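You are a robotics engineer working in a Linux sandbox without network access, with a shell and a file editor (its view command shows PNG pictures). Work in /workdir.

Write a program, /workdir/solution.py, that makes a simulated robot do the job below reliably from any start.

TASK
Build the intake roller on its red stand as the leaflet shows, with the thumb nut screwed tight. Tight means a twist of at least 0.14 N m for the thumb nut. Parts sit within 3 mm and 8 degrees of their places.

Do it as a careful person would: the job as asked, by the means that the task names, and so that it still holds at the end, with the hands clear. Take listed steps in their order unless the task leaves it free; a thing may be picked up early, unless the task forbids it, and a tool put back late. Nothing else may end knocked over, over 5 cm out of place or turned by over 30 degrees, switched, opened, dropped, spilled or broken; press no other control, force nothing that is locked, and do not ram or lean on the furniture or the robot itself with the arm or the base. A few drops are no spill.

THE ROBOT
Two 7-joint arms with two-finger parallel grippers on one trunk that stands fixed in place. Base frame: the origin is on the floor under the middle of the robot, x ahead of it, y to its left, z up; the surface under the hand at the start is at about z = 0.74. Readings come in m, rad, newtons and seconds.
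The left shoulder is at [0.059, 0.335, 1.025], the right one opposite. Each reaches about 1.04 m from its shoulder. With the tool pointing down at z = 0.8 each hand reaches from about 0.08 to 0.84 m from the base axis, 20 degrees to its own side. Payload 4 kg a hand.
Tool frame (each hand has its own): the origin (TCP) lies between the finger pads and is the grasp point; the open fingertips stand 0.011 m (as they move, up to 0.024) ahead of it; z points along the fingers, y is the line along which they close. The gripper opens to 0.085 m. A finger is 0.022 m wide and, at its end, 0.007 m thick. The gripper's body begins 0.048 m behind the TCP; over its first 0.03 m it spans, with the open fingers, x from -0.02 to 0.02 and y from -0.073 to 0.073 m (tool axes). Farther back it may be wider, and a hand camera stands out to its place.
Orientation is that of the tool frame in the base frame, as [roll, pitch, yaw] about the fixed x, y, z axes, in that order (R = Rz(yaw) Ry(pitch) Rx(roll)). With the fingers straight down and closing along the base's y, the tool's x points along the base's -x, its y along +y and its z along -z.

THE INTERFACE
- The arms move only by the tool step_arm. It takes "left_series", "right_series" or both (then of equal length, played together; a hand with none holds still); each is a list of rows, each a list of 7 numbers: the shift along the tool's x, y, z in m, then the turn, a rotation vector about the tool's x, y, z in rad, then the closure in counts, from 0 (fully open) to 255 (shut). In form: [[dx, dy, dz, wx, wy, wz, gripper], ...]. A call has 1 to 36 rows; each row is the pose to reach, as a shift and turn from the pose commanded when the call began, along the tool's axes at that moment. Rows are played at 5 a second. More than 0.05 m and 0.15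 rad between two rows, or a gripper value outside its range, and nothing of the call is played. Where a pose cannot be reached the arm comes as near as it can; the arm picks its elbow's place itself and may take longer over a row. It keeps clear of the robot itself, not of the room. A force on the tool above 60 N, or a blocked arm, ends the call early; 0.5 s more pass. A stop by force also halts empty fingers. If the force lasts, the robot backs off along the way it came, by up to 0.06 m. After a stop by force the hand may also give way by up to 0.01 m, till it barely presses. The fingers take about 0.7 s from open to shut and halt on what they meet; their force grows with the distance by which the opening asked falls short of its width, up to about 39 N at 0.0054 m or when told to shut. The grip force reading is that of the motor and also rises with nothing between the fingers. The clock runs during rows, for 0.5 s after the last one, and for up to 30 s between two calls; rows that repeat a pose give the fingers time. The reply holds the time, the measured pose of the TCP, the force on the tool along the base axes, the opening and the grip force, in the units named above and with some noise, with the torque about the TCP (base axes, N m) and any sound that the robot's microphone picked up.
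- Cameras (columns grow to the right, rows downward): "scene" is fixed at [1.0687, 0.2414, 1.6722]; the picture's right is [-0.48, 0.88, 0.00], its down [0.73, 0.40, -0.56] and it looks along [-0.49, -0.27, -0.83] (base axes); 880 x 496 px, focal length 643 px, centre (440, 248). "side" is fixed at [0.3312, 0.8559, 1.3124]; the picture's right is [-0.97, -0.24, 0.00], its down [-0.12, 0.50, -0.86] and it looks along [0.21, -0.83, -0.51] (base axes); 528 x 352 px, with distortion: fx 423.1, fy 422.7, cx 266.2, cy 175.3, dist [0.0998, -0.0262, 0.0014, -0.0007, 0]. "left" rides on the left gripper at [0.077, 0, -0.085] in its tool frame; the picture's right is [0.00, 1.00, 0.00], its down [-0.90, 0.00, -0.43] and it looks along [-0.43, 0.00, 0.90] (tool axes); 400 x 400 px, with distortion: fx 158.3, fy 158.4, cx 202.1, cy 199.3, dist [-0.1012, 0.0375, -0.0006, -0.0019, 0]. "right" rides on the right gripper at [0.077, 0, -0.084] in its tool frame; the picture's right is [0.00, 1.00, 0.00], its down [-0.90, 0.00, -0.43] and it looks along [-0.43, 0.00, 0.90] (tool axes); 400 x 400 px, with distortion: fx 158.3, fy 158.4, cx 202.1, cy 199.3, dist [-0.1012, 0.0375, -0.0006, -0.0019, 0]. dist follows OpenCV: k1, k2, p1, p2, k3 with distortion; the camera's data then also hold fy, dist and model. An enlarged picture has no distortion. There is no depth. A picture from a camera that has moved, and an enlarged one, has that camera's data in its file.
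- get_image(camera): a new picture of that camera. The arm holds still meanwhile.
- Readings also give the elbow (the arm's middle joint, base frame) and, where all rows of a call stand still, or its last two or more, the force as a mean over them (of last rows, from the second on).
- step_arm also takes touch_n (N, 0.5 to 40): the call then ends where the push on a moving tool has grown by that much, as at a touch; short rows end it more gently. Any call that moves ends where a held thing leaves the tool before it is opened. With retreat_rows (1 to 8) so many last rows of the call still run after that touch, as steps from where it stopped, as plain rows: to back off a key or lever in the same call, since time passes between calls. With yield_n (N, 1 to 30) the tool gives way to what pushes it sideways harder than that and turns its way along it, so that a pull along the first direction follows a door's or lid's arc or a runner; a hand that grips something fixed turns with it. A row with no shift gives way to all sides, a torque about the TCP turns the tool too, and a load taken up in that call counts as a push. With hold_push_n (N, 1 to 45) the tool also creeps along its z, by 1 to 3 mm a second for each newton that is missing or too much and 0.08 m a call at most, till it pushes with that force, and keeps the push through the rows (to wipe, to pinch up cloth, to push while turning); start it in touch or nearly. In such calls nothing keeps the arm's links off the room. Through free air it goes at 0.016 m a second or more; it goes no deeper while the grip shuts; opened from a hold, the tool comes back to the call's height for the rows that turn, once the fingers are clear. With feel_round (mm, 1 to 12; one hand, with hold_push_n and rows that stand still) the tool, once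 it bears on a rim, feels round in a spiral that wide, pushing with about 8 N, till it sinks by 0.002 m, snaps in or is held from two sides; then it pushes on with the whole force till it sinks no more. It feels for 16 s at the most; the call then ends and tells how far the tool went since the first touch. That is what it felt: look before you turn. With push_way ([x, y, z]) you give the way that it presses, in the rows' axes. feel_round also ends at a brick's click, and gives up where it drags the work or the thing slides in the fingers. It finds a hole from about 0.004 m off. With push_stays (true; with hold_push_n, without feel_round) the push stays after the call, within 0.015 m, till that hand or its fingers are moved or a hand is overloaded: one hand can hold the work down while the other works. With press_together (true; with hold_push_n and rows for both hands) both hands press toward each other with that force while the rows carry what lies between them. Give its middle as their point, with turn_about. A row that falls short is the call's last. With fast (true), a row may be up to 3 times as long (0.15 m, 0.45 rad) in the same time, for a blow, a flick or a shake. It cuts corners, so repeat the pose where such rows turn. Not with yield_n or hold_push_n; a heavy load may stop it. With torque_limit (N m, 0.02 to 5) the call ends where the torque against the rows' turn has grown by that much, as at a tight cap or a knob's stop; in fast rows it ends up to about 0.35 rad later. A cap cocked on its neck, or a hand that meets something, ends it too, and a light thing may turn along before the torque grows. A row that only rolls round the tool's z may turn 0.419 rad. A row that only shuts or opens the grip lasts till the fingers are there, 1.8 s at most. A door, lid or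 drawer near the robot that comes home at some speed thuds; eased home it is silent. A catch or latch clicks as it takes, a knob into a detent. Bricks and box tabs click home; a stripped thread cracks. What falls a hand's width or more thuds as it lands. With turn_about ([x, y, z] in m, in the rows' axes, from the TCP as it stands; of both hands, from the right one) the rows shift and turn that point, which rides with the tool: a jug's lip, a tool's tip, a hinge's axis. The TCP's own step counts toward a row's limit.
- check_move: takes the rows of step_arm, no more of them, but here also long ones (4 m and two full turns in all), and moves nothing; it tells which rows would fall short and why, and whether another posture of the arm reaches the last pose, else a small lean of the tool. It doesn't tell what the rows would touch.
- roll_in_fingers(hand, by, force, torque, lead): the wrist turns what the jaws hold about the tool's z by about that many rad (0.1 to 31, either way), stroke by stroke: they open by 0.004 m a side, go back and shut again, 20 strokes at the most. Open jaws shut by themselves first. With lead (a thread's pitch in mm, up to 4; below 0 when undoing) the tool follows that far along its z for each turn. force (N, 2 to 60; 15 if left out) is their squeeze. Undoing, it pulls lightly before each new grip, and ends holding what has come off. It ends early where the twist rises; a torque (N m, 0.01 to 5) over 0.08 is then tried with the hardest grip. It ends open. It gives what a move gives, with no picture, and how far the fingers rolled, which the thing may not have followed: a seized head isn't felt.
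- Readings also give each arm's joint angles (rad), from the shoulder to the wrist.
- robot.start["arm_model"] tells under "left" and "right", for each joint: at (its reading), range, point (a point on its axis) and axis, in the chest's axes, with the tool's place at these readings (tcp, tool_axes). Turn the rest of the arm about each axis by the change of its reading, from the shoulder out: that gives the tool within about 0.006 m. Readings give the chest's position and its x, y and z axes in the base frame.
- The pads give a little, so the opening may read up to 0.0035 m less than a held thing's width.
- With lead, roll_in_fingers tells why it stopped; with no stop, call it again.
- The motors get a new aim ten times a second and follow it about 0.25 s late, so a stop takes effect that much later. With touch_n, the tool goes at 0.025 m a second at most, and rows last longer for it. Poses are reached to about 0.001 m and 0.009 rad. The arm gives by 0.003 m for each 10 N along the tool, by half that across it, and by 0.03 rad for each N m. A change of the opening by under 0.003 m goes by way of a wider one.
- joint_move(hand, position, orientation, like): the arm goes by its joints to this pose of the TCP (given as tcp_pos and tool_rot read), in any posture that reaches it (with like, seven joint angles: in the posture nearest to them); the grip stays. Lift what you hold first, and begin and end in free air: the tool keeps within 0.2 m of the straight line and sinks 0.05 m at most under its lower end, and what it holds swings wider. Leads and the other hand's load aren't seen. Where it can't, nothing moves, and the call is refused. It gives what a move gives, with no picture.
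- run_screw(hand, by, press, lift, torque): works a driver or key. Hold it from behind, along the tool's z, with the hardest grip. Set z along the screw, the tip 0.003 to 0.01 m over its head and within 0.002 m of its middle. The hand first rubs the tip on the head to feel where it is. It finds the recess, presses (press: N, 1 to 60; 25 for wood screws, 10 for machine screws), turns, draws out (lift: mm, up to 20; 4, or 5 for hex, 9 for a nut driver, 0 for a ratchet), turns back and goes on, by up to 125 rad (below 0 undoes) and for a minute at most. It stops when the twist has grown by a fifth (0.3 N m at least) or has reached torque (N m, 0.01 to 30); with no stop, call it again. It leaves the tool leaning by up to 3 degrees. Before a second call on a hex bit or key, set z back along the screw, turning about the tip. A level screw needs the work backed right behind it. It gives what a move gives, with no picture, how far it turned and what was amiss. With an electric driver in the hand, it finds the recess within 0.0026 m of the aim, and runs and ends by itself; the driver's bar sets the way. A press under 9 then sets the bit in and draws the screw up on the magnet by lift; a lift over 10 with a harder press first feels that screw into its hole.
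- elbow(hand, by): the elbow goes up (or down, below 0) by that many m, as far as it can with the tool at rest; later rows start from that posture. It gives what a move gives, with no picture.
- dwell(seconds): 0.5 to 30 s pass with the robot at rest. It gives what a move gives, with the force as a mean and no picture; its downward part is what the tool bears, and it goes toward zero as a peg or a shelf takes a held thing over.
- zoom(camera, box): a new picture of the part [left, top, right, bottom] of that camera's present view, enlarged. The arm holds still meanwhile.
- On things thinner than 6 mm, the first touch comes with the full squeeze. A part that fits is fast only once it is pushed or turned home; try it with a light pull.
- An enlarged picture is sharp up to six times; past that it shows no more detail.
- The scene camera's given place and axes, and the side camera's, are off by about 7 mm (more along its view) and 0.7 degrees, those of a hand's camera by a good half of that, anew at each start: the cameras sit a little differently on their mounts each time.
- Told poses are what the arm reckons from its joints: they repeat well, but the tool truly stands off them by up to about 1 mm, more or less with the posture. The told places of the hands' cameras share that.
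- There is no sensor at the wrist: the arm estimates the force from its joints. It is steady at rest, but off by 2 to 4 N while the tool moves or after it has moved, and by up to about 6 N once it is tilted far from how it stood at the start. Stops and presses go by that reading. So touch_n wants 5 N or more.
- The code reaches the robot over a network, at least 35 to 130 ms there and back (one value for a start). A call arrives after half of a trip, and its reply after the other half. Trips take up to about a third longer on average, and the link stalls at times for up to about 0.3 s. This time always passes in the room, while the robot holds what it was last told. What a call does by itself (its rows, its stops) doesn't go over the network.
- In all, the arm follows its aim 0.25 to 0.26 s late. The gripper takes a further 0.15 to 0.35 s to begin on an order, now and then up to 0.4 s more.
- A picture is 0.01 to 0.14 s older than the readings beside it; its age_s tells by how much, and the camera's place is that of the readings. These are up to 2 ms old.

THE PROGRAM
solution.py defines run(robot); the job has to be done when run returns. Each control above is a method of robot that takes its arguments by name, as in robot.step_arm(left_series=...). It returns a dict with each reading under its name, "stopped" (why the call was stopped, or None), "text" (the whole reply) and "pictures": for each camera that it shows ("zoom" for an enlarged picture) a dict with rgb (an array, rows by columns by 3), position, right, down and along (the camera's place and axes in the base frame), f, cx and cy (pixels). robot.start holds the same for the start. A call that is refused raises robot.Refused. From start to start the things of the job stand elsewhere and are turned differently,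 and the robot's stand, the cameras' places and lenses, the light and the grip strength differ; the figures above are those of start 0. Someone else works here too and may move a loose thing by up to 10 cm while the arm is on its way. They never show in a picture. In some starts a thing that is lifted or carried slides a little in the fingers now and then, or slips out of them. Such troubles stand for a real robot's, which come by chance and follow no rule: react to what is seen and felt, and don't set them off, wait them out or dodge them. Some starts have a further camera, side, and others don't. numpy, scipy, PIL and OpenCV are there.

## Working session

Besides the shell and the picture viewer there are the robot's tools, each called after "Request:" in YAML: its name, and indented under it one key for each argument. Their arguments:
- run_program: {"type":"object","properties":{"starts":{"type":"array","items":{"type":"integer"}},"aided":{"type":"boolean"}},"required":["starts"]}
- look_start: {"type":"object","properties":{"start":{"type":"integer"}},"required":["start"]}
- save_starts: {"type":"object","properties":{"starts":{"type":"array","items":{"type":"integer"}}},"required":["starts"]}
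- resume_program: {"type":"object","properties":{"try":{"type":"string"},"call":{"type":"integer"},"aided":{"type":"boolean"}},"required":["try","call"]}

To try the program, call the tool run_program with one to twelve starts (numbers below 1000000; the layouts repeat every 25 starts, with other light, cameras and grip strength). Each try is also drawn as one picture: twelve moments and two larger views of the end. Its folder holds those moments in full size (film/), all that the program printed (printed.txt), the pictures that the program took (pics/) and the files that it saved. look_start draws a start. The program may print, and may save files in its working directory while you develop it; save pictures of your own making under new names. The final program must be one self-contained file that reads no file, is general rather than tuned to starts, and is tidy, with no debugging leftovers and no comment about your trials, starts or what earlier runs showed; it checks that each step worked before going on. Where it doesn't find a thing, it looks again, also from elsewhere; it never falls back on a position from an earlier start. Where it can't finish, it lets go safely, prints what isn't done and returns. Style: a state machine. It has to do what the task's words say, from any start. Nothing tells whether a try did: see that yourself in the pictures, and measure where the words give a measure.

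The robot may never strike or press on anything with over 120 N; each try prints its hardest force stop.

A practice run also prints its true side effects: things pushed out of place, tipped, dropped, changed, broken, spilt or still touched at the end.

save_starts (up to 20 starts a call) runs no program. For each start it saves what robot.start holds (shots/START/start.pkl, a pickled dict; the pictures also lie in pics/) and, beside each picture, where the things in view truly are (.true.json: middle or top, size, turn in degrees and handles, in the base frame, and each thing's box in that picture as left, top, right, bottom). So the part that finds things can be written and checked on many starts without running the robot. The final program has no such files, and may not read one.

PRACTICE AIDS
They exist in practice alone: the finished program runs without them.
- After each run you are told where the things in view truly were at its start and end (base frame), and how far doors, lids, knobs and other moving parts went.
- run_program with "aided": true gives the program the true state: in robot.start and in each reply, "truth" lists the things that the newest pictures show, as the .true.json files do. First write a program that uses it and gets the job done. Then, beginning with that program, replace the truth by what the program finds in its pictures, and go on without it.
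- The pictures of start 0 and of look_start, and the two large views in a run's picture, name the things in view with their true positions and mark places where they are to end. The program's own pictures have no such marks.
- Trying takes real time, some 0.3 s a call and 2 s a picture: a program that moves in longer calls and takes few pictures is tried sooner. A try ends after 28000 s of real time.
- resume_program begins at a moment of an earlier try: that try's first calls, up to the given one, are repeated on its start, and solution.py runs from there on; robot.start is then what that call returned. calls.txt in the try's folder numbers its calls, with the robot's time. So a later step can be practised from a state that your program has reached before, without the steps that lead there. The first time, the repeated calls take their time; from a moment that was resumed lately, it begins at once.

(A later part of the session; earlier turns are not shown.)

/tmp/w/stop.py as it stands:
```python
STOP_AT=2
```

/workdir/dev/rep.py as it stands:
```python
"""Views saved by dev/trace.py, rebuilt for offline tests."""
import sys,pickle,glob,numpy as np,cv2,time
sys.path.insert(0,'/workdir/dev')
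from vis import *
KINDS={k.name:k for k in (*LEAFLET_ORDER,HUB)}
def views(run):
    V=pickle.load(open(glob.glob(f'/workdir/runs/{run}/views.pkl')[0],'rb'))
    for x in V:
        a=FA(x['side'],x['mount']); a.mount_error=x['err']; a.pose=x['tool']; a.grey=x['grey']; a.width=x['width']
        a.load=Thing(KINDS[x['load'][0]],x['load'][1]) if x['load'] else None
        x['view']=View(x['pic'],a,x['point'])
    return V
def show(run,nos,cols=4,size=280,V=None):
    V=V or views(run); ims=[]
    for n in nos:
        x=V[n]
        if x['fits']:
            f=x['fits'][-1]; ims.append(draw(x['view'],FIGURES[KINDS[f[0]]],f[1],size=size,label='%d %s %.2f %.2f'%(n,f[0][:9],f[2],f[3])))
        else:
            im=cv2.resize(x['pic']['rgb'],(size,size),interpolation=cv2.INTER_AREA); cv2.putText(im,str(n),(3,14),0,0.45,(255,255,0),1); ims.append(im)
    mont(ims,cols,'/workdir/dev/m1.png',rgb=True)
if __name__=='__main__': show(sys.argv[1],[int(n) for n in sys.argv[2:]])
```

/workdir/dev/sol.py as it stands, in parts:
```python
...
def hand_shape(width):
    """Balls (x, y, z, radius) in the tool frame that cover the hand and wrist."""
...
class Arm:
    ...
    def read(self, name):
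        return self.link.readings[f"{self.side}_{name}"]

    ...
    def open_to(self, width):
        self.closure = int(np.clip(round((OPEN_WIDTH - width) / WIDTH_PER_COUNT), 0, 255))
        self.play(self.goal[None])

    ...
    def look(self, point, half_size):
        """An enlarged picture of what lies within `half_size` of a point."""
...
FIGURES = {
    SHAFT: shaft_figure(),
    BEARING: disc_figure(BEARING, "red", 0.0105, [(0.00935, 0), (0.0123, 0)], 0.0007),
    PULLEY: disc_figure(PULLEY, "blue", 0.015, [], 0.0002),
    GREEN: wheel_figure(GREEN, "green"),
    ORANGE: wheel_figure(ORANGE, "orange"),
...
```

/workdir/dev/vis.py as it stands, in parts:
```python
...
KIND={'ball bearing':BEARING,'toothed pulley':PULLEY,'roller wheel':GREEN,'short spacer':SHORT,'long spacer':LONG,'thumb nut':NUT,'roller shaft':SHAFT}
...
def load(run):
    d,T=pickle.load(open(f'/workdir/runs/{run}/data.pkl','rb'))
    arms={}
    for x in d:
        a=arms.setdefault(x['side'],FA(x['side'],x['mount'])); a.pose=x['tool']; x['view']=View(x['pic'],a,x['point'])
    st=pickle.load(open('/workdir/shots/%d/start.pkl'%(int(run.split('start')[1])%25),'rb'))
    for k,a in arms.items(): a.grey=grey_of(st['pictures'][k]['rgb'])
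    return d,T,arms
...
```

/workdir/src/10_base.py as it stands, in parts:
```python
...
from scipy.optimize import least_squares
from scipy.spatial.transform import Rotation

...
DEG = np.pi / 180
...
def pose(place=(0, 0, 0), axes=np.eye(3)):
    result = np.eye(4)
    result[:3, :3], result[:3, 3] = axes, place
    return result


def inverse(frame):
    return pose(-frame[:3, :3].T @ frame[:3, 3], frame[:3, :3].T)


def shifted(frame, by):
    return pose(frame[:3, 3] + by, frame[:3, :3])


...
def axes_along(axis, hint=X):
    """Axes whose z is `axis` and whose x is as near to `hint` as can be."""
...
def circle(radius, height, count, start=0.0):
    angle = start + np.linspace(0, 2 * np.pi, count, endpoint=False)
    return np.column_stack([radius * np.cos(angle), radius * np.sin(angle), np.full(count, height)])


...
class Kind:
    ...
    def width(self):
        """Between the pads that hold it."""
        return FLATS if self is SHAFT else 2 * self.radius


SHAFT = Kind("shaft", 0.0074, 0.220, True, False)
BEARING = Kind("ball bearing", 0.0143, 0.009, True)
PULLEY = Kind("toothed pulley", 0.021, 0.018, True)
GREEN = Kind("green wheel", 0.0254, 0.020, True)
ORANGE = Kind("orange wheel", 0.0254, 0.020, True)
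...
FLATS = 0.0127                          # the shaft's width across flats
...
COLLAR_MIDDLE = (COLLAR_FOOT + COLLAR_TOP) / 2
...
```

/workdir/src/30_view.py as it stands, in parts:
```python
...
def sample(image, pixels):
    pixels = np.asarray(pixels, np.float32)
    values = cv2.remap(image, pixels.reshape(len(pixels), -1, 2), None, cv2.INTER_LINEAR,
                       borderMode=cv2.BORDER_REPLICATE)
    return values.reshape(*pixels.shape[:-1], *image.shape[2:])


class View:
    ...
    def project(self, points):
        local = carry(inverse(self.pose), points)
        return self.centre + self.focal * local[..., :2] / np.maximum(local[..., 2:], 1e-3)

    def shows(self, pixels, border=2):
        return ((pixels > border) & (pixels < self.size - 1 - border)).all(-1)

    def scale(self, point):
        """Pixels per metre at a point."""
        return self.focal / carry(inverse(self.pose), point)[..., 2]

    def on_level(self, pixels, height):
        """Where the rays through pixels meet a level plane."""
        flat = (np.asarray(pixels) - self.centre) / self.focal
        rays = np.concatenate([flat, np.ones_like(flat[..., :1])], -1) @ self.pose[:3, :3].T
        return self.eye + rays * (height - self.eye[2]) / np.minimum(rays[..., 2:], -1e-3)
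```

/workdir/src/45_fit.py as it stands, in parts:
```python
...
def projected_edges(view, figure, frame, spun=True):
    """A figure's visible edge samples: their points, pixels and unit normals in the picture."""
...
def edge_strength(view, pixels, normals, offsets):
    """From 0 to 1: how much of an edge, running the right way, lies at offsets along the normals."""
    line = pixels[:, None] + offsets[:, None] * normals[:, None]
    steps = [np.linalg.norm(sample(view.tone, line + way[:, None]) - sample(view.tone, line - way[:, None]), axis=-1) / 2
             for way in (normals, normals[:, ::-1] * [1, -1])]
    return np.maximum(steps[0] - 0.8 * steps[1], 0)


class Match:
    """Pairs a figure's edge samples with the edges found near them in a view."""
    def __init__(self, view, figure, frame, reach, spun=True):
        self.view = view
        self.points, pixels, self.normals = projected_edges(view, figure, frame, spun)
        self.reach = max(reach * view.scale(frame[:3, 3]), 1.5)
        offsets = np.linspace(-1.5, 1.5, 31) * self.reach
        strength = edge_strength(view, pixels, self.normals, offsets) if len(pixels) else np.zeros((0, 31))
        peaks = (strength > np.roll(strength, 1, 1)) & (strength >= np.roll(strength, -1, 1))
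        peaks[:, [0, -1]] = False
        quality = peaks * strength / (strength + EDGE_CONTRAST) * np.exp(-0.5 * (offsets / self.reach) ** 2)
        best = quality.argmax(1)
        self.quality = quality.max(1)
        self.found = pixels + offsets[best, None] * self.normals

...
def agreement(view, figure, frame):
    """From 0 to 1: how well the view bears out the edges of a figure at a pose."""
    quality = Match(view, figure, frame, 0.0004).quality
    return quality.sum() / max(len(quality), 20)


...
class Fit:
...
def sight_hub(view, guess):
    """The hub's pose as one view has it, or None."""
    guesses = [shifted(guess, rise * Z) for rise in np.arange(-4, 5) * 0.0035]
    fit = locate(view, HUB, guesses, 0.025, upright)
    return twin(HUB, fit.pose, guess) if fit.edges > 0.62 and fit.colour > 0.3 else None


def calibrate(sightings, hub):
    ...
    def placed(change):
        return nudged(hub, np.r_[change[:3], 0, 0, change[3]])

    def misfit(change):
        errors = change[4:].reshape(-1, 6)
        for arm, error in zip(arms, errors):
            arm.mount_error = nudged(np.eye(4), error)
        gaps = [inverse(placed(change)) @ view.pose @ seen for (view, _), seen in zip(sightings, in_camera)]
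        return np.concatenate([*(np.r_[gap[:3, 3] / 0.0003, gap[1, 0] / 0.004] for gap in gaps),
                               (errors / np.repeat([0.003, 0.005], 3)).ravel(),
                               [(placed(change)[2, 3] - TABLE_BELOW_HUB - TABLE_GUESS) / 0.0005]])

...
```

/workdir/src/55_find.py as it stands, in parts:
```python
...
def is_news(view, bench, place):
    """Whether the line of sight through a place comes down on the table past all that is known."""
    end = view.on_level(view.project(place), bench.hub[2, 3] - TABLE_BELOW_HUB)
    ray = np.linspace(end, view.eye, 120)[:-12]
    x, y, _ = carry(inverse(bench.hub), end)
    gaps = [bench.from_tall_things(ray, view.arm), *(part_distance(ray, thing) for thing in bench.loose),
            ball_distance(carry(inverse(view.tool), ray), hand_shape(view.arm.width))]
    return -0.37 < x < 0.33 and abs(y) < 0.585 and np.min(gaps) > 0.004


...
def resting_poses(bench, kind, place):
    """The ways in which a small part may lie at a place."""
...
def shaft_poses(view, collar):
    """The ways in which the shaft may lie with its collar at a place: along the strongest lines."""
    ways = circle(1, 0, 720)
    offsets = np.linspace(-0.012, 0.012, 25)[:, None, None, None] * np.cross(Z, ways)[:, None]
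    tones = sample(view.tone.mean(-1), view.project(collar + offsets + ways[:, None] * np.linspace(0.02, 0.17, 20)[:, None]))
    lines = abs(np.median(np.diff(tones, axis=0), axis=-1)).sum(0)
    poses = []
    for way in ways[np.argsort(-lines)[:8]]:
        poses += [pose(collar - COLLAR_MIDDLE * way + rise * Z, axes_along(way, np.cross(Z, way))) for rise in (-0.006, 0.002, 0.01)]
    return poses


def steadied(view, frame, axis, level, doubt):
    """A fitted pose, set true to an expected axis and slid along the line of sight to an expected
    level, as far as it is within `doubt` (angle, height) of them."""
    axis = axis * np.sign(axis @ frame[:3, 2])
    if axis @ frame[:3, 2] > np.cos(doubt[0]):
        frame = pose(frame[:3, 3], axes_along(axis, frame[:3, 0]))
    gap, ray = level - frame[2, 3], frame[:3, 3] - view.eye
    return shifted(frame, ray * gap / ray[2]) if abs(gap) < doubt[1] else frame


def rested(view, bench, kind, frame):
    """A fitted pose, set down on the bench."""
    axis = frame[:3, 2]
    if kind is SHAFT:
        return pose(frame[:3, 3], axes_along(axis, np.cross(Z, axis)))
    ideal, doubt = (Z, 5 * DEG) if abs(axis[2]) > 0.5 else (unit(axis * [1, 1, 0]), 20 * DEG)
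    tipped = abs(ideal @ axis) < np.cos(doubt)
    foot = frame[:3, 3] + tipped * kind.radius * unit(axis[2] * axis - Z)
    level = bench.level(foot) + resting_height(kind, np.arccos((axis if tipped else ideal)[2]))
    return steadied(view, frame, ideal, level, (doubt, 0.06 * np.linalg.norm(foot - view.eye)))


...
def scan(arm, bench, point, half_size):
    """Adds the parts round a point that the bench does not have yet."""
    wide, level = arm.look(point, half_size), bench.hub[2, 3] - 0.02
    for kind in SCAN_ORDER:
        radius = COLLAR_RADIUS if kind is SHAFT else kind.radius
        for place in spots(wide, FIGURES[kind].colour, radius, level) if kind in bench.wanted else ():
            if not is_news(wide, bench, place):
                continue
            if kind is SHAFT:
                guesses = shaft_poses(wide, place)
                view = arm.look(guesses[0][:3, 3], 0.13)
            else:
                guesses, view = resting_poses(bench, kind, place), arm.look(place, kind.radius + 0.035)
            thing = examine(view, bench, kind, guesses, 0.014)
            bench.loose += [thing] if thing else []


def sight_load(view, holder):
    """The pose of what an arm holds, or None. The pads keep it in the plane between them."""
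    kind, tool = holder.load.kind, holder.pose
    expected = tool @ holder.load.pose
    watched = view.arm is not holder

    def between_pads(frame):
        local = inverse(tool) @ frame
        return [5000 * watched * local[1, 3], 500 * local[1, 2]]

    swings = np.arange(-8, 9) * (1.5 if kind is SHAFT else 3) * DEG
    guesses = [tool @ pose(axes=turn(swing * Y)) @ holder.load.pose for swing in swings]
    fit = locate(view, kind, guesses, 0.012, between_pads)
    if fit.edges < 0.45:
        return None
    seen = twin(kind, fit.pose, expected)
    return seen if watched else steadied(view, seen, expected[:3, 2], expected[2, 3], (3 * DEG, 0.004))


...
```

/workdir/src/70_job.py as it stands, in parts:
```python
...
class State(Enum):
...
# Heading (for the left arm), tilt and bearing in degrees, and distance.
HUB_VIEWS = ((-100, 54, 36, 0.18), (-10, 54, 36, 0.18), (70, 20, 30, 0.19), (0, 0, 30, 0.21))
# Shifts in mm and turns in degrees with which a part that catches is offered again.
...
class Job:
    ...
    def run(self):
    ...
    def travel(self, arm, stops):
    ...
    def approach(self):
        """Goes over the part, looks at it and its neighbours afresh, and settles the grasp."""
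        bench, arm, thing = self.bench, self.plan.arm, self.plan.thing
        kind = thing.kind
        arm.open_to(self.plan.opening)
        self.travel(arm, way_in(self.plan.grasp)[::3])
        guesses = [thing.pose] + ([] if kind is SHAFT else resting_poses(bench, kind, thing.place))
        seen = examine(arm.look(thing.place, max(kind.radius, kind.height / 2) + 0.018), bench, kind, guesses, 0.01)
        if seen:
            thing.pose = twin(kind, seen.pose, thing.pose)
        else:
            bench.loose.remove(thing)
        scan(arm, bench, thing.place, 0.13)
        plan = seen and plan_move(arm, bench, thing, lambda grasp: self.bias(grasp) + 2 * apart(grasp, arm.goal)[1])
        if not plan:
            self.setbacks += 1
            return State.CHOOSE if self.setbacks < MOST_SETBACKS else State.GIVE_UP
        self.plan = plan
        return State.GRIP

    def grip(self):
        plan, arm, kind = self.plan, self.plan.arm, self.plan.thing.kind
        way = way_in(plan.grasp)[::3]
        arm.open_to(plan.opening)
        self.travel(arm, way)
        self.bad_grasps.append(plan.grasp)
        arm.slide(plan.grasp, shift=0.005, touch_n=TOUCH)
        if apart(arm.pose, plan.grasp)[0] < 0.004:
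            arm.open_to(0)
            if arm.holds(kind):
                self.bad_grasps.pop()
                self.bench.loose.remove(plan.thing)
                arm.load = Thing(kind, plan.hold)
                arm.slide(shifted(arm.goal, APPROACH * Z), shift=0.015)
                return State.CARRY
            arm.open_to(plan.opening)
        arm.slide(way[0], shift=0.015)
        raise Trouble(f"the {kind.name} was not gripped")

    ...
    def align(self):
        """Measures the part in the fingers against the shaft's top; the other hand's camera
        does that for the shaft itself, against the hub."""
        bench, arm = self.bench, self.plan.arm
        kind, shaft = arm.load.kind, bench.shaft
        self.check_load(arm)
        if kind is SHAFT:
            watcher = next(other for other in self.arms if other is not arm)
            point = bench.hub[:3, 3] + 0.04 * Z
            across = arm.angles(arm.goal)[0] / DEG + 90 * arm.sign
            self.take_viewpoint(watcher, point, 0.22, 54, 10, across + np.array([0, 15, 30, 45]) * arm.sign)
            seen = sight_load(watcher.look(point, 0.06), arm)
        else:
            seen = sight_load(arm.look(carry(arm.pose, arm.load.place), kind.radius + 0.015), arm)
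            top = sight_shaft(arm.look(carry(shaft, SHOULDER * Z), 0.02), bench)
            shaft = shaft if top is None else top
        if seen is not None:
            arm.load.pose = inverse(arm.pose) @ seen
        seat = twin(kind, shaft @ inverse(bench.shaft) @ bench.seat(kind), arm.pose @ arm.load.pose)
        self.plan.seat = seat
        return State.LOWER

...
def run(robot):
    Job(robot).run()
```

View /workdir/dev/m1.png

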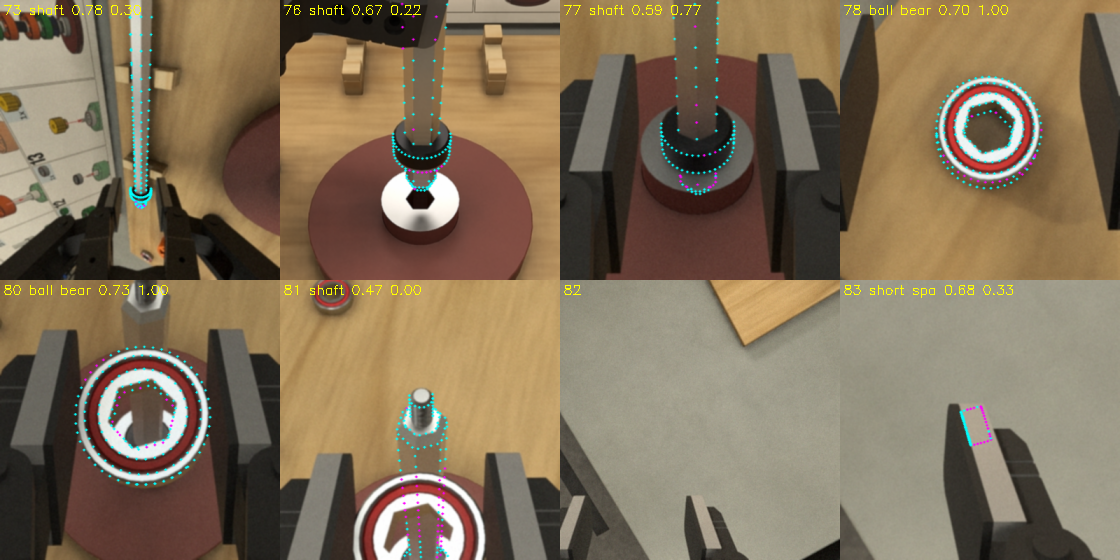

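```bash
cd /workdir && python - <<'E'
p='src/45_fit.py'; t=open(p).read()
t=t.replace('''    quality = Match(view, figure, frame, 0.0004).quality
    return quality.sum() / max(len(quality), 20)
''','''    match = Match(view, figure, frame, 0.0004)
    crowd = (cdist(match.pixels, match.pixels) < 0.0015 * view.scale(frame[:3, 3])).sum(1)
    return (match.quality / crowd).sum() / max((1 / crowd).sum(), 10)
''')
t=t.replace('''        self.points, pixels, self.normals = projected_edges(view, figure, frame, spun)
''','''        self.points, self.pixels, self.normals = projected_edges(view, figure, frame, spun)
''').replace("strength = edge_strength(view, pixels, self.normals, offsets) if len(pixels) else np.zeros((0, 31))","strength = edge_strength(view, self.pixels, self.normals, offsets) if len(self.pixels) else np.zeros((0, 31))").replace("self.found = pixels + offsets","self.found = self.pixels + offsets")
a=t.index("        gaps = [inverse(placed"); b=t.index("                               (errors / np.repeat")
t=t[:a]+'''        gaps = []
        for (view, _), seen in zip(sightings, in_camera):
            true = inverse(view.pose) @ placed(change)
            across = (seen[:3, 3] / seen[2, 3] * true[2, 3] - true[:3, 3])[:2] / 0.0004
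            along = (seen - true)[2, 3] / (0.04 * true[2, 3] ** 2)
            gaps += [*across, along, (inverse(true) @ seen)[1, 0] / (0.025 * true[2, 3])]
        return np.concatenate([gaps,
'''+t[b:]
open(p,'w').write(t)
p='src/10_base.py'; t=open(p).read()
t=t.replace('from scipy.spatial.transform','from scipy.spatial.distance import cdist\nfrom scipy.spatial.transform')
t=t.replace('''        return FLATS if self is SHAFT else 2 * self.radius
''','''        return FLATS if self is SHAFT else 2 * self.radius

    @property
    def doubt(self):
        """A tilt that is too small to be told from a picture."""
        return 0.0032 / self.radius
''')
open(p,'w').write(t)
p='src/55_find.py'; t=open(p).read()
t=t.replace("(Z, 5 * DEG) if","(Z, kind.doubt) if").replace("(3 * DEG, 0.004)","(kind.doubt, 0.004)")
t=t.replace("hand_shape(view.arm.width))]","hand_shape(view.arm.width)) - 0.004]").replace("abs(y) < 0.585","abs(y) < 0.575")
a=t.index("    ways = circle(1, 0, 720)"); b=t.index("def steadied")
t=t[:a]+'''    ways = circle(1, 0, 720)
    across = np.cross(Z, ways)
    lines = collar + np.linspace(0.02, 0.17, 20)[:, None, None] * ways
    pixels = view.project(lines + np.linspace(-0.01, 0.01, 21)[:, None, None, None] * across)
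    steps = np.diff(sample(view.tone, pixels), axis=0) * view.shows(pixels).all(0)[..., None]
    strength = np.linalg.norm(np.median(steps, axis=1), axis=-1).sum(0)
    return [pose(collar - COLLAR_MIDDLE * ways[i] + rise * Z, axes_along(ways[i], across[i]))
            for i in np.argsort(-strength)[:12] for rise in (-0.004, 0.008)]


'''+t[b:]
t=t.replace('''                guesses = shaft_poses(wide, place)
                view = arm.look(guesses[0][:3, 3], 0.13)
            else:
                guesses, view = resting_poses(bench, kind, place), arm.look(place, kind.radius + 0.035)
''','''                view = arm.look(place, 0.2)
                guesses = shaft_poses(view, place)
            else:
                view = arm.look(place, kind.radius + 0.035)
                guesses = resting_poses(bench, kind, place)
''')
open(p,'w').write(t)
p='src/70_job.py'; t=open(p).read()
t=t.replace("HUB_VIEWS = ((-100, 54, 36, 0.18), (-10, 54, 36, 0.18), (70, 20, 30, 0.19), (0, 0, 30, 0.21))","HUB_VIEWS = ((-75, 10, 10, 0.38), (70, 20, 30, 0.19), (-100, 54, 40, 0.18), (-90, 35, -10, 0.2), (-10, 54, 15, 0.21))")
t=t.replace('''            seen = sight_load(watcher.look(point, 0.06), arm)
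''','''            view = watcher.look(point, 0.06)
            hub = sight_hub(view, bench.hub)
            if hub is not None:
                view.tool = shifted(view.tool, bench.hub[:3, 3] - view.on_level(view.project(hub[:3, 3]), bench.hub[2, 3]))
            seen = sight_load(view, arm)
''')
t=t.replace('''        arm.open_to(plan.opening)
        self.travel(arm, way)
''','''        self.travel(arm, way)
''').replace('''        self.plan = plan
        return State.GRIP''','''        if plan.opening != self.plan.opening:
            arm.open_to(plan.opening)
        self.plan = plan
        return State.GRIP''')
open(p,'w').write(t)
E
python dev/build.py dev/trace.py /tmp/w/stop.py; cat > /tmp/w/t12.py <<'E'
import sys; sys.path.insert(0,'/workdir/dev')
from rep import *
import json,re
def truth(run):
    s=int(run.split('start')[1])%25; T={}
    for f in glob.glob(f'/workdir/shots/{s}/pics/*.true.json'):
        for t in json.load(open(f))['things']: T[(t['name'],tuple(t['centre']))]=t
    return list(T.values())
res={}
for r in sys.argv[1:]:
    V=views(r); T=truth(r)
    for i,x in enumerate(V):
        for f in x['fits']:
            if x['state'] not in('survey','approach') or f[0] in('stand',): continue
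            k=KINDS[f[0]]; e=agreement(x['view'],FIGURES[k],f[1]); c=f[3]
            true=any(KIND.get(t['name']) is (GREEN if k is ORANGE else k) and np.linalg.norm(f[1][:3,3]-t['centre'])<(0.008 if k is SHAFT else 0.02) for t in T)
            res.setdefault((f[0],true),[]).append((round(float(e),2),round(float(c),2)))
for k in sorted(res):
    l=sorted(res[k]); print(k,len(l),' '.join('%.2f/%.2f'%v for v in (l[:6] if k[1] else [v for v in l[::-1] if v[1]>0.15][:6])))
E
python /tmp/w/t12.py 016_start1 016_start8 016_start15
```

```text
1611 lines
('ball bearing', False) 111 0.55/0.57 0.52/0.56 0.49/0.53 0.43/0.82 0.43/0.80 0.43/0.58
('ball bearing', True) 39 0.70/1.00 0.71/1.00 0.74/1.00 0.74/1.00 0.74/1.00 0.75/1.00
('green wheel', True) 38 0.80/1.00 0.81/0.90 0.81/1.00 0.81/1.00 0.82/0.90 0.82/0.91
('long spacer', False) 77 0.67/0.18 0.66/0.26 0.66/0.17 0.60/0.17 0.51/0.20 0.38/0.34
('long spacer', True) 19 0.79/0.49 0.80/0.49 0.80/0.49 0.80/0.50 0.82/0.50 0.82/0.50
('orange wheel', True) 38 0.79/0.98 0.80/0.98 0.81/0.99 0.81/0.99 0.83/0.99 0.83/0.99
('shaft', False) 78 0.72/0.46 0.50/0.57 0.49/0.33 0.48/0.53 0.47/0.59 0.47/0.55
('shaft', True) 10 0.71/0.42 0.72/0.45 0.73/0.48 0.74/0.48 0.75/0.47 0.78/0.18
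('short spacer', False) 61 0.76/0.48 0.76/0.47 0.64/0.70 0.61/0.52 0.58/0.36 0.55/0.48
('short spacer', True) 36 0.73/0.58 0.77/0.53 0.80/0.55 0.81/0.55 0.82/0.51 0.82/0.52
('thumb nut', True) 19 0.67/0.99 0.69/1.00 0.70/0.98 0.70/1.00 0.71/1.00 0.72/0.96
('toothed pulley', True) 19 0.85/1.00 0.86/1.00 0.86/1.00 0.86/1.00 0.87/1.00 0.87/1.00
```

```bash
cd /workdir && wc -l src/*.py && cat src/10_base.py src/20_arm.py
```

```text
  157 src/10_base.py
  238 src/20_arm.py
   91 src/30_view.py
  121 src/40_figures.py
  185 src/45_fit.py
   93 src/50_world.py
  142 src/55_find.py
  198 src/60_plan.py
  319 src/70_job.py
 1544 total
"""Builds the intake roller on its stand, in the leaflet's order, and screws the thumb nut tight.

Things are found in the hand cameras by colour and then measured by fitting their edges.
A part is gripped with the hand leaning back, so that the shaft passes the hand and the part
can be guided all the way down to its seat. The job itself is the state machine `Job`.
"""
import itertools
from dataclasses import dataclass
from enum import Enum, auto

import cv2
import numpy as np
from scipy.optimize import least_squares
from scipy.spatial.distance import cdist
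from scipy.spatial.transform import Rotation

# ---------------------------------------------------------------------------- geometry

X, Y, Z = np.eye(3)
DEG = np.pi / 180
SIXTH = 60 * DEG
FINGERS_DOWN = np.diag([1.0, -1.0, -1.0])
FLIP = np.diag([1.0, -1.0, -1.0, 1.0])


def turn(vector):
    return Rotation.from_rotvec(vector).as_matrix()


def turn_of(matrix):
    return Rotation.from_matrix(matrix).as_rotvec()


def unit(vector):
    return vector / np.maximum(np.linalg.norm(vector, axis=-1, keepdims=True), 1e-12)


def pose(place=(0, 0, 0), axes=np.eye(3)):
    result = np.eye(4)
    result[:3, :3], result[:3, 3] = axes, place
    return result


def inverse(frame):
    return pose(-frame[:3, :3].T @ frame[:3, 3], frame[:3, :3].T)


def shifted(frame, by):
    return pose(frame[:3, 3] + by, frame[:3, :3])


def carry(frame, points):
    """Points given in a frame, expressed in that frame's parent."""
    return np.asarray(points) @ frame[:3, :3].T + frame[:3, 3]


def spin(angle):
    return pose(axes=turn(angle * Z))


def axes_along(axis, hint=X):
    """Axes whose z is `axis` and whose x is as near to `hint` as can be."""
    across = np.cross(axis, hint)
    if np.linalg.norm(across) < 0.03:
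        across = np.cross(axis, X if abs(axis[0]) < 0.7 else Y)
    across = unit(across)
    return np.column_stack([np.cross(across, axis), across, axis])


def lean_of(frame):
    return np.arccos(np.clip(frame[2, 2], -1, 1))


def apart(a, b):
    """Distance and angle between two poses."""
    return np.linalg.norm(a[:3, 3] - b[:3, 3]), np.linalg.norm(turn_of(a[:3, :3].T @ b[:3, :3]))


def aim(heading, tilt, roll=0.0):
    """Tool axes: camera side towards `heading`, fingers raised that way by `tilt` from down."""
    return turn(heading * Z) @ turn(roll * X) @ turn(-tilt * Y) @ FINGERS_DOWN


def circle(radius, height, count, start=0.0):
    angle = start + np.linspace(0, 2 * np.pi, count, endpoint=False)
    return np.column_stack([radius * np.cos(angle), radius * np.sin(angle), np.full(count, height)])


# ---------------------------------------------------------------------------- the kit

@dataclass(frozen=True)
class Kind:
    """A part's frame is at its middle, z along its bore, x through a corner of its hexagon."""
    name: str
    radius: float
    height: float
    hexagonal: bool
    reversible: bool = True

    @property
    def width(self):
        """Between the pads that hold it."""
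        return FLATS if self is SHAFT else 2 * self.radius

    @property
    def doubt(self):
        """A tilt that is too small to be told from a picture."""
        return 0.0032 / self.radius


SHAFT = Kind("shaft", 0.0074, 0.220, True, False)
BEARING = Kind("ball bearing", 0.0143, 0.009, True)
PULLEY = Kind("toothed pulley", 0.021, 0.018, True)
GREEN = Kind("green wheel", 0.0254, 0.020, True)
ORANGE = Kind("orange wheel", 0.0254, 0.020, True)
SHORT = Kind("short spacer", 0.0103, 0.013, False)
LONG = Kind("long spacer", 0.0103, 0.030, False)
NUT = Kind("thumb nut", 0.0125, 0.020, False, False)
HUB = Kind("stand", 0.01975, 0.0, True, False)
LEAFLET_ORDER = (SHAFT, BEARING, PULLEY, GREEN, SHORT, ORANGE, LONG, ORANGE, SHORT, GREEN,
                 BEARING, NUT)

FLATS = 0.0127                          # the shaft's width across flats
COLLAR_RADIUS, COLLAR_FOOT, COLLAR_TOP = 0.0125, -0.088, -0.078     # in the shaft's frame
COLLAR_MIDDLE = (COLLAR_FOOT + COLLAR_TOP) / 2
SHOULDER, STUD_TIP = 0.096, 0.110
NUT_TRAVEL, PITCH_MM = 0.006, 1.0       # from where the nut rests on the stud to where it is tight
STAND_RADIUS = 0.060
PLATE_BELOW_HUB, BOARD_BELOW_HUB, TABLE_BELOW_HUB = 0.011, 0.030, 0.039
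BOARD = (-0.115, -0.35), (0.175, 0.35)                              # corners in the hub's frame
CRADLE_BLOCK = (0.107, 0.043, -1), (0.163, 0.057, -0.012)
TABLE_GUESS = 0.74


@dataclass(eq=False)
class Thing:
    kind: Kind
    pose: np.ndarray

    @property
    def place(self):
        return self.pose[:3, 3]


def twin(kind, frame, near):
    """Of the poses in which a part looks as at `frame`, the one turned least from `near`."""
    if kind.reversible and frame[:3, 2] @ near[:3, 2] < 0:
        frame = frame @ FLIP
    x, y = near[:3, 0] @ frame[:3, :2]
    angle = np.arctan2(y, x)
    return frame @ spin(round(angle / SIXTH) * SIXTH if kind.hexagonal else angle)


class Trouble(Exception):
    """A step did not work out."""


# ---------------------------------------------------------------------------- arms

OPEN_WIDTH, WIDTH_PER_COUNT = 0.0852, 0.000334
PAD_HALF = 0.011
ROW_SHIFT, ROW_TURN, ROWS_PER_CALL = 0.04, 0.13, 36
EASY_POSTURE = np.array([-0.9, 0.6, -0.9, 1.7, 0.1, 0.8, 1.3])     # elbow up and out
GREATEST_ZOOM = 6


def fingertip(width):
    """How far the fingertips stand ahead of the TCP at an opening."""
    return np.sqrt(0.05715 ** 2 - (width / 2 - 0.0052) ** 2) - 0.0324


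def hand_shape(width):
    """Balls (x, y, z, radius) in the tool frame that cover the hand and wrist."""
    tip, gap = fingertip(width), width / 2
    balls = [(x, gap + y, tip - back, 0.0) for x in (-PAD_HALF, 0, PAD_HALF)
             for y, back in ((0, 0), (0.007, 0), (0.013, 0.006), (0, 0.01), (0.013, 0.017),
                             (0, 0.02), (0.013, 0.028), (0, 0.03))]
    knuckle, heel = (gap + 0.005, tip - 0.042), (gap + 0.024, tip - 0.048)
    crank = (0.054 + 0.11 * width, -0.064 - 0.26 * width)
    for a, b, x in ((knuckle, (0.013, -0.077), 0.013), (heel, crank, 0.008)):
        balls += [(side * x, y, z, 0.007) for side in (-1, 1) for y, z in np.linspace(a, b, 5)]
    balls += [(0, 0.02, -0.085, 0.021), (-0.042, 0.014, -0.09, 0.014), (-0.042, 0.014, -0.11, 0.014),
              (0.068, 0.028, -0.153, 0.022)]
    balls += [(x, -y, z, radius) for x, y, z, radius in balls]
    balls += [(0, 0, -0.068, 0.021), (0, 0, -0.125, 0.041), (0.082, 0, -0.098, 0.02),
              (0.055, 0, -0.113, 0.009), (0.068, 0, -0.153, 0.022)]
    balls += [(0, 0, z, 0.049) for z in np.linspace(-0.16, -0.31, 6)]
    return np.array(balls)


def part_shape(thing):
    """Balls that cover a part."""
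    kind = thing.kind
    if kind is SHAFT:
        heights = np.linspace(-0.104, 0.104, 22)
        radii = np.where(abs(heights - COLLAR_MIDDLE) < 0.006, 0.013, 0.0075)
        return np.column_stack([carry(thing.pose, heights[:, None] * Z), radii])
    rims = np.vstack([circle(kind.radius, end * kind.height / 2, 12) for end in (-1, 1)])
    return np.column_stack([carry(thing.pose, rims), np.zeros(len(rims))])


class Linkage:
    """One arm's kinematics, for many postures at a time."""

    def __init__(self, model, chest):
        self.zero, self.limits = np.array(model["at"]), np.array(model["range"])
        self.points, self.axes = carry(chest, model["point"]), unit(model["axis"] @ chest[:3, :3].T)
        self.tool = chest @ pose(model["tcp"], np.array(model["tool_axes"]).T)

    def forward(self, joints):
        axes, place = np.tile(np.eye(3), (len(joints), 1, 1)), np.zeros((len(joints), 3))
        points, hinges = [], []
        for point, axis, angle in zip(self.points, self.axes, (joints - self.zero).T):
            points.append(axes @ point + place)
            hinges.append(axes @ axis)
            axes = axes @ turn(angle[:, None] * axis)
            place = points[-1] - axes @ point
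        return (axes @ self.tool[:3, 3] + place, axes @ self.tool[:3, :3],
                np.stack(points, 1), np.stack(hinges, 1))

    def follow(self, joints, paths):
        """Tracks paths (path, step, 4, 4) from a posture. Returns the last postures, each path's
        least distance from a joint's end (below 0: out of reach) and the joints' places."""
        joints = np.tile(joints, (len(paths), 1))
        slack, places = np.full(len(paths), np.inf), []
        for goal in np.swapaxes(paths, 0, 1):
            for _ in range(10):
                place, axes, points, hinges = self.forward(joints)
                error = np.hstack([goal[:, :3, 3] - place,
                                   0.3 * turn_of(goal[:, :3, :3] @ np.swapaxes(axes, 1, 2))])
                missed = np.linalg.norm(error, axis=1) > 0.0007
                if not (missed & (slack >= 0)).any():
                    break
                rates = np.concatenate([np.cross(hinges, place[:, None] - points), 0.3 * hinges], 2)
                gram = np.swapaxes(rates, 1, 2) @ rates + 1e-4 * np.eye(6)
                step = (rates @ np.linalg.solve(gram, error[..., None]))[..., 0]
                step /= np.maximum(1, abs(step).max(1, keepdims=True) / 0.3)
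                joints = np.clip(joints + step, *self.limits.T)
            room = np.minimum(joints - self.limits[:, 0], self.limits[:, 1] - joints).min(1)
            slack = np.minimum(slack, np.where(missed, -1, room))
            places.append(points)
        return joints, slack, np.stack(places, 1)


class Link:
    """The robot and its newest readings."""

    def __init__(self, robot):
        self.robot, self.readings, self.at_rest = robot, dict(robot.start), True

    def call(self, control, **arguments):
        try:
            reply = getattr(self.robot, control)(**arguments)
        except self.robot.Refused as refusal:
            raise Trouble(f"{control} was refused: {refusal}") from None
        self.readings.update(reply)
        self.at_rest = control in ("dwell", "zoom")
        return reply

    def rest(self):
        if not self.at_rest:
            self.call("dwell", seconds=0.5)


class Arm:
    def __init__(self, link, side):
        self.link, self.side, self.sign = link, side, 1 if side == "left" else -1
        start = link.readings
        chest = pose(start["chest position"], np.array(start["chest axes"]).T)
        self.linkage = Linkage(start["arm_model"][side], chest)
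        self.goal, self.closure = self.pose, 0
        self.load = None        # the Thing in the fingers, posed in the tool frame
        self.lens = start["pictures"][side]
        self.grey = grey_of(self.lens["rgb"])
        self.mount = inverse(self.pose) @ camera_pose(self.lens)
        self.mount_error = np.eye(4)
        self.home = pose((0.50, 0.42 * self.sign, 1.0), aim(-60 * DEG * self.sign, 25 * DEG))
        place, axes = self.linkage.forward(EASY_POSTURE[None])[:2]
        self.home_joints = self.linkage.follow(EASY_POSTURE, self.line(pose(place[0], axes[0]), self.home)[None])[0][0]

    def read(self, name):
        return self.link.readings[f"{self.side}_{name}"]

    @property
    def pose(self):
        return pose(self.read("tcp_pos"), Rotation.from_euler("xyz", self.read("tool_rot")).as_matrix())

    @property
    def joints(self):
        return np.array(self.read("joint angles"))

    @property
    def width(self):
        return self.read("width")

    @property
    def camera(self):
        """The camera's pose in the tool frame."""
        return self.mount @ self.mount_error

    @property
    def shape(self):
        """Balls in the tool frame that cover the hand and its load."""
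        hand = hand_shape(self.width)
        return np.vstack([hand, part_shape(self.load)]) if self.load else hand

    @property
    def bulk(self):
        """A few large balls in the base frame that cover the hand and the arm."""
        joints = self.linkage.forward(self.joints[None])[2][0]
        hand = carry(self.pose, [(0, 0, 0), (0, 0.04, -0.05), (0, -0.04, -0.05), (0.05, 0, -0.125)])
        middles = np.vstack([hand, np.linspace(carry(self.pose, -0.12 * Z), joints[5], 4),
                             np.linspace(joints[5], joints[3], 5)[1:]])
        return np.column_stack([middles, np.full(len(middles), 0.06)])

    def angles(self, frame):
        """Heading, roll and pitch of a tool pose; the heading within the wrist's range."""
        heading, roll, pitch = Rotation.from_matrix(frame[:3, :3] @ FINGERS_DOWN).as_euler("ZXY")
        middle = -35 * DEG * self.sign
        return np.array([(heading - middle + np.pi) % (2 * np.pi) - np.pi + middle, roll, pitch])

    def line(self, a, b, count=None, shift=ROW_SHIFT):
        """Poses on the straight way from a to b, without a."""
        first, last = self.angles(a), self.angles(b)
        if count is None:
            swing = np.hypot(abs(last - first)[[0, 2]].sum() * abs(np.sin([first[1], last[1]])).max() ** 0.5,
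                             np.linalg.norm(last - first))
            count = int(max(np.linalg.norm(b[:3, 3] - a[:3, 3]) / shift, swing / ROW_TURN)) + 1
        path = np.tile(np.eye(4), (count, 1, 1))
        path[:, :3, 3] = np.linspace(a[:3, 3], b[:3, 3], count + 1)[1:]
        angles = np.linspace(first, last, count + 1)[1:]
        path[:, :3, :3] = Rotation.from_euler("ZXY", angles).as_matrix() @ FINGERS_DOWN
        return path

    def through(self, stops, **spacing):
        return np.concatenate([self.line(a, b, **spacing) for a, b in zip(stops, stops[1:])])

    def play(self, path, **guards):
        """Plays poses as rows; tells whether all of them were reached."""
        while len(path):
            steps = inverse(self.goal) @ path[:ROWS_PER_CALL]
            rows = np.column_stack([steps[:, :3, 3], turn_of(steps[:, :3, :3])])
            rows = list(itertools.takewhile(lambda row: np.linalg.norm(row[3:]) < 2.8, rows.tolist()))
            reply = self.link.call("step_arm", **{f"{self.side}_series": [row + [self.closure] for row in rows]},
                                   **guards)
            if not self.note_goal(path[len(rows) - 1], reply):
                return False
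            path = path[len(rows):]
        return True

    def note_goal(self, target, reply):
        """Keeps track of the commanded pose after a call; tells whether the call ran through."""
        if f"{self.side} hand out of reach" in reply["text"]:
            self.goal = self.pose
            return False
        if reply["stopped"]:
            way = unit(target[:3, 3] - self.goal[:3, 3])
            target = shifted(self.goal, way * (way @ (self.pose - self.goal)[:3, 3]))
        distance, angle = apart(target, self.pose)
        self.goal = target if distance < 0.007 and angle < 0.04 else self.pose
        return not reply["stopped"]

    def slide(self, target, shift=ROW_SHIFT, **guards):
        return self.play(self.line(self.goal, target, shift=shift), **guards)

    def open_to(self, width):
        self.closure = int(np.clip(round((OPEN_WIDTH - width) / WIDTH_PER_COUNT), 0, 255))
        self.play(self.goal[None])

    def holds(self, kind):
        return abs(self.width - kind.width) < 0.0035

    def reset(self):
        """Goes home by the joints, into the posture that plans start from."""
        self.link.call("joint_move", hand=self.side, position=self.home[:3, 3].tolist(),
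                       orientation=Rotation.from_matrix(self.home[:3, :3]).as_euler("xyz").tolist(),
                       like=self.home_joints.tolist())
        self.goal = self.home if apart(self.pose, self.home)[0] < 0.005 else self.pose

    def look(self, point, half_size):
        """An enlarged picture of what lies within `half_size` of a point."""
        self.link.rest()
        x, y, depth = carry(inverse(self.pose @ self.camera), point)
        corners = (np.array([x, y]) + half_size * np.array([[-1, 0], [1, 0], [0, -1], [0, 1]])) / depth
        k1, k2 = self.lens.get("dist", (0, 0))[:2]
        square = np.minimum((corners ** 2).sum(1, keepdims=True), 2)
        pixels = corners * (1 + k1 * square + k2 * square ** 2) * self.lens["f"]
        pixels += self.lens["cx"], self.lens["cy"]
        size = np.array(self.lens["rgb"].shape[1::-1])
        half = np.clip(np.ptp(pixels, axis=0).max(), size.min() / GREATEST_ZOOM, size.min()) / 2
        middle = np.clip(pixels.mean(0), half, size - half)
        box = [int(round(edge)) for edge in (*(middle - half), *(middle + half))]
        return View(self.link.call("zoom", camera=self.side, box=box)["pictures"]["zoom"], self, point)
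```

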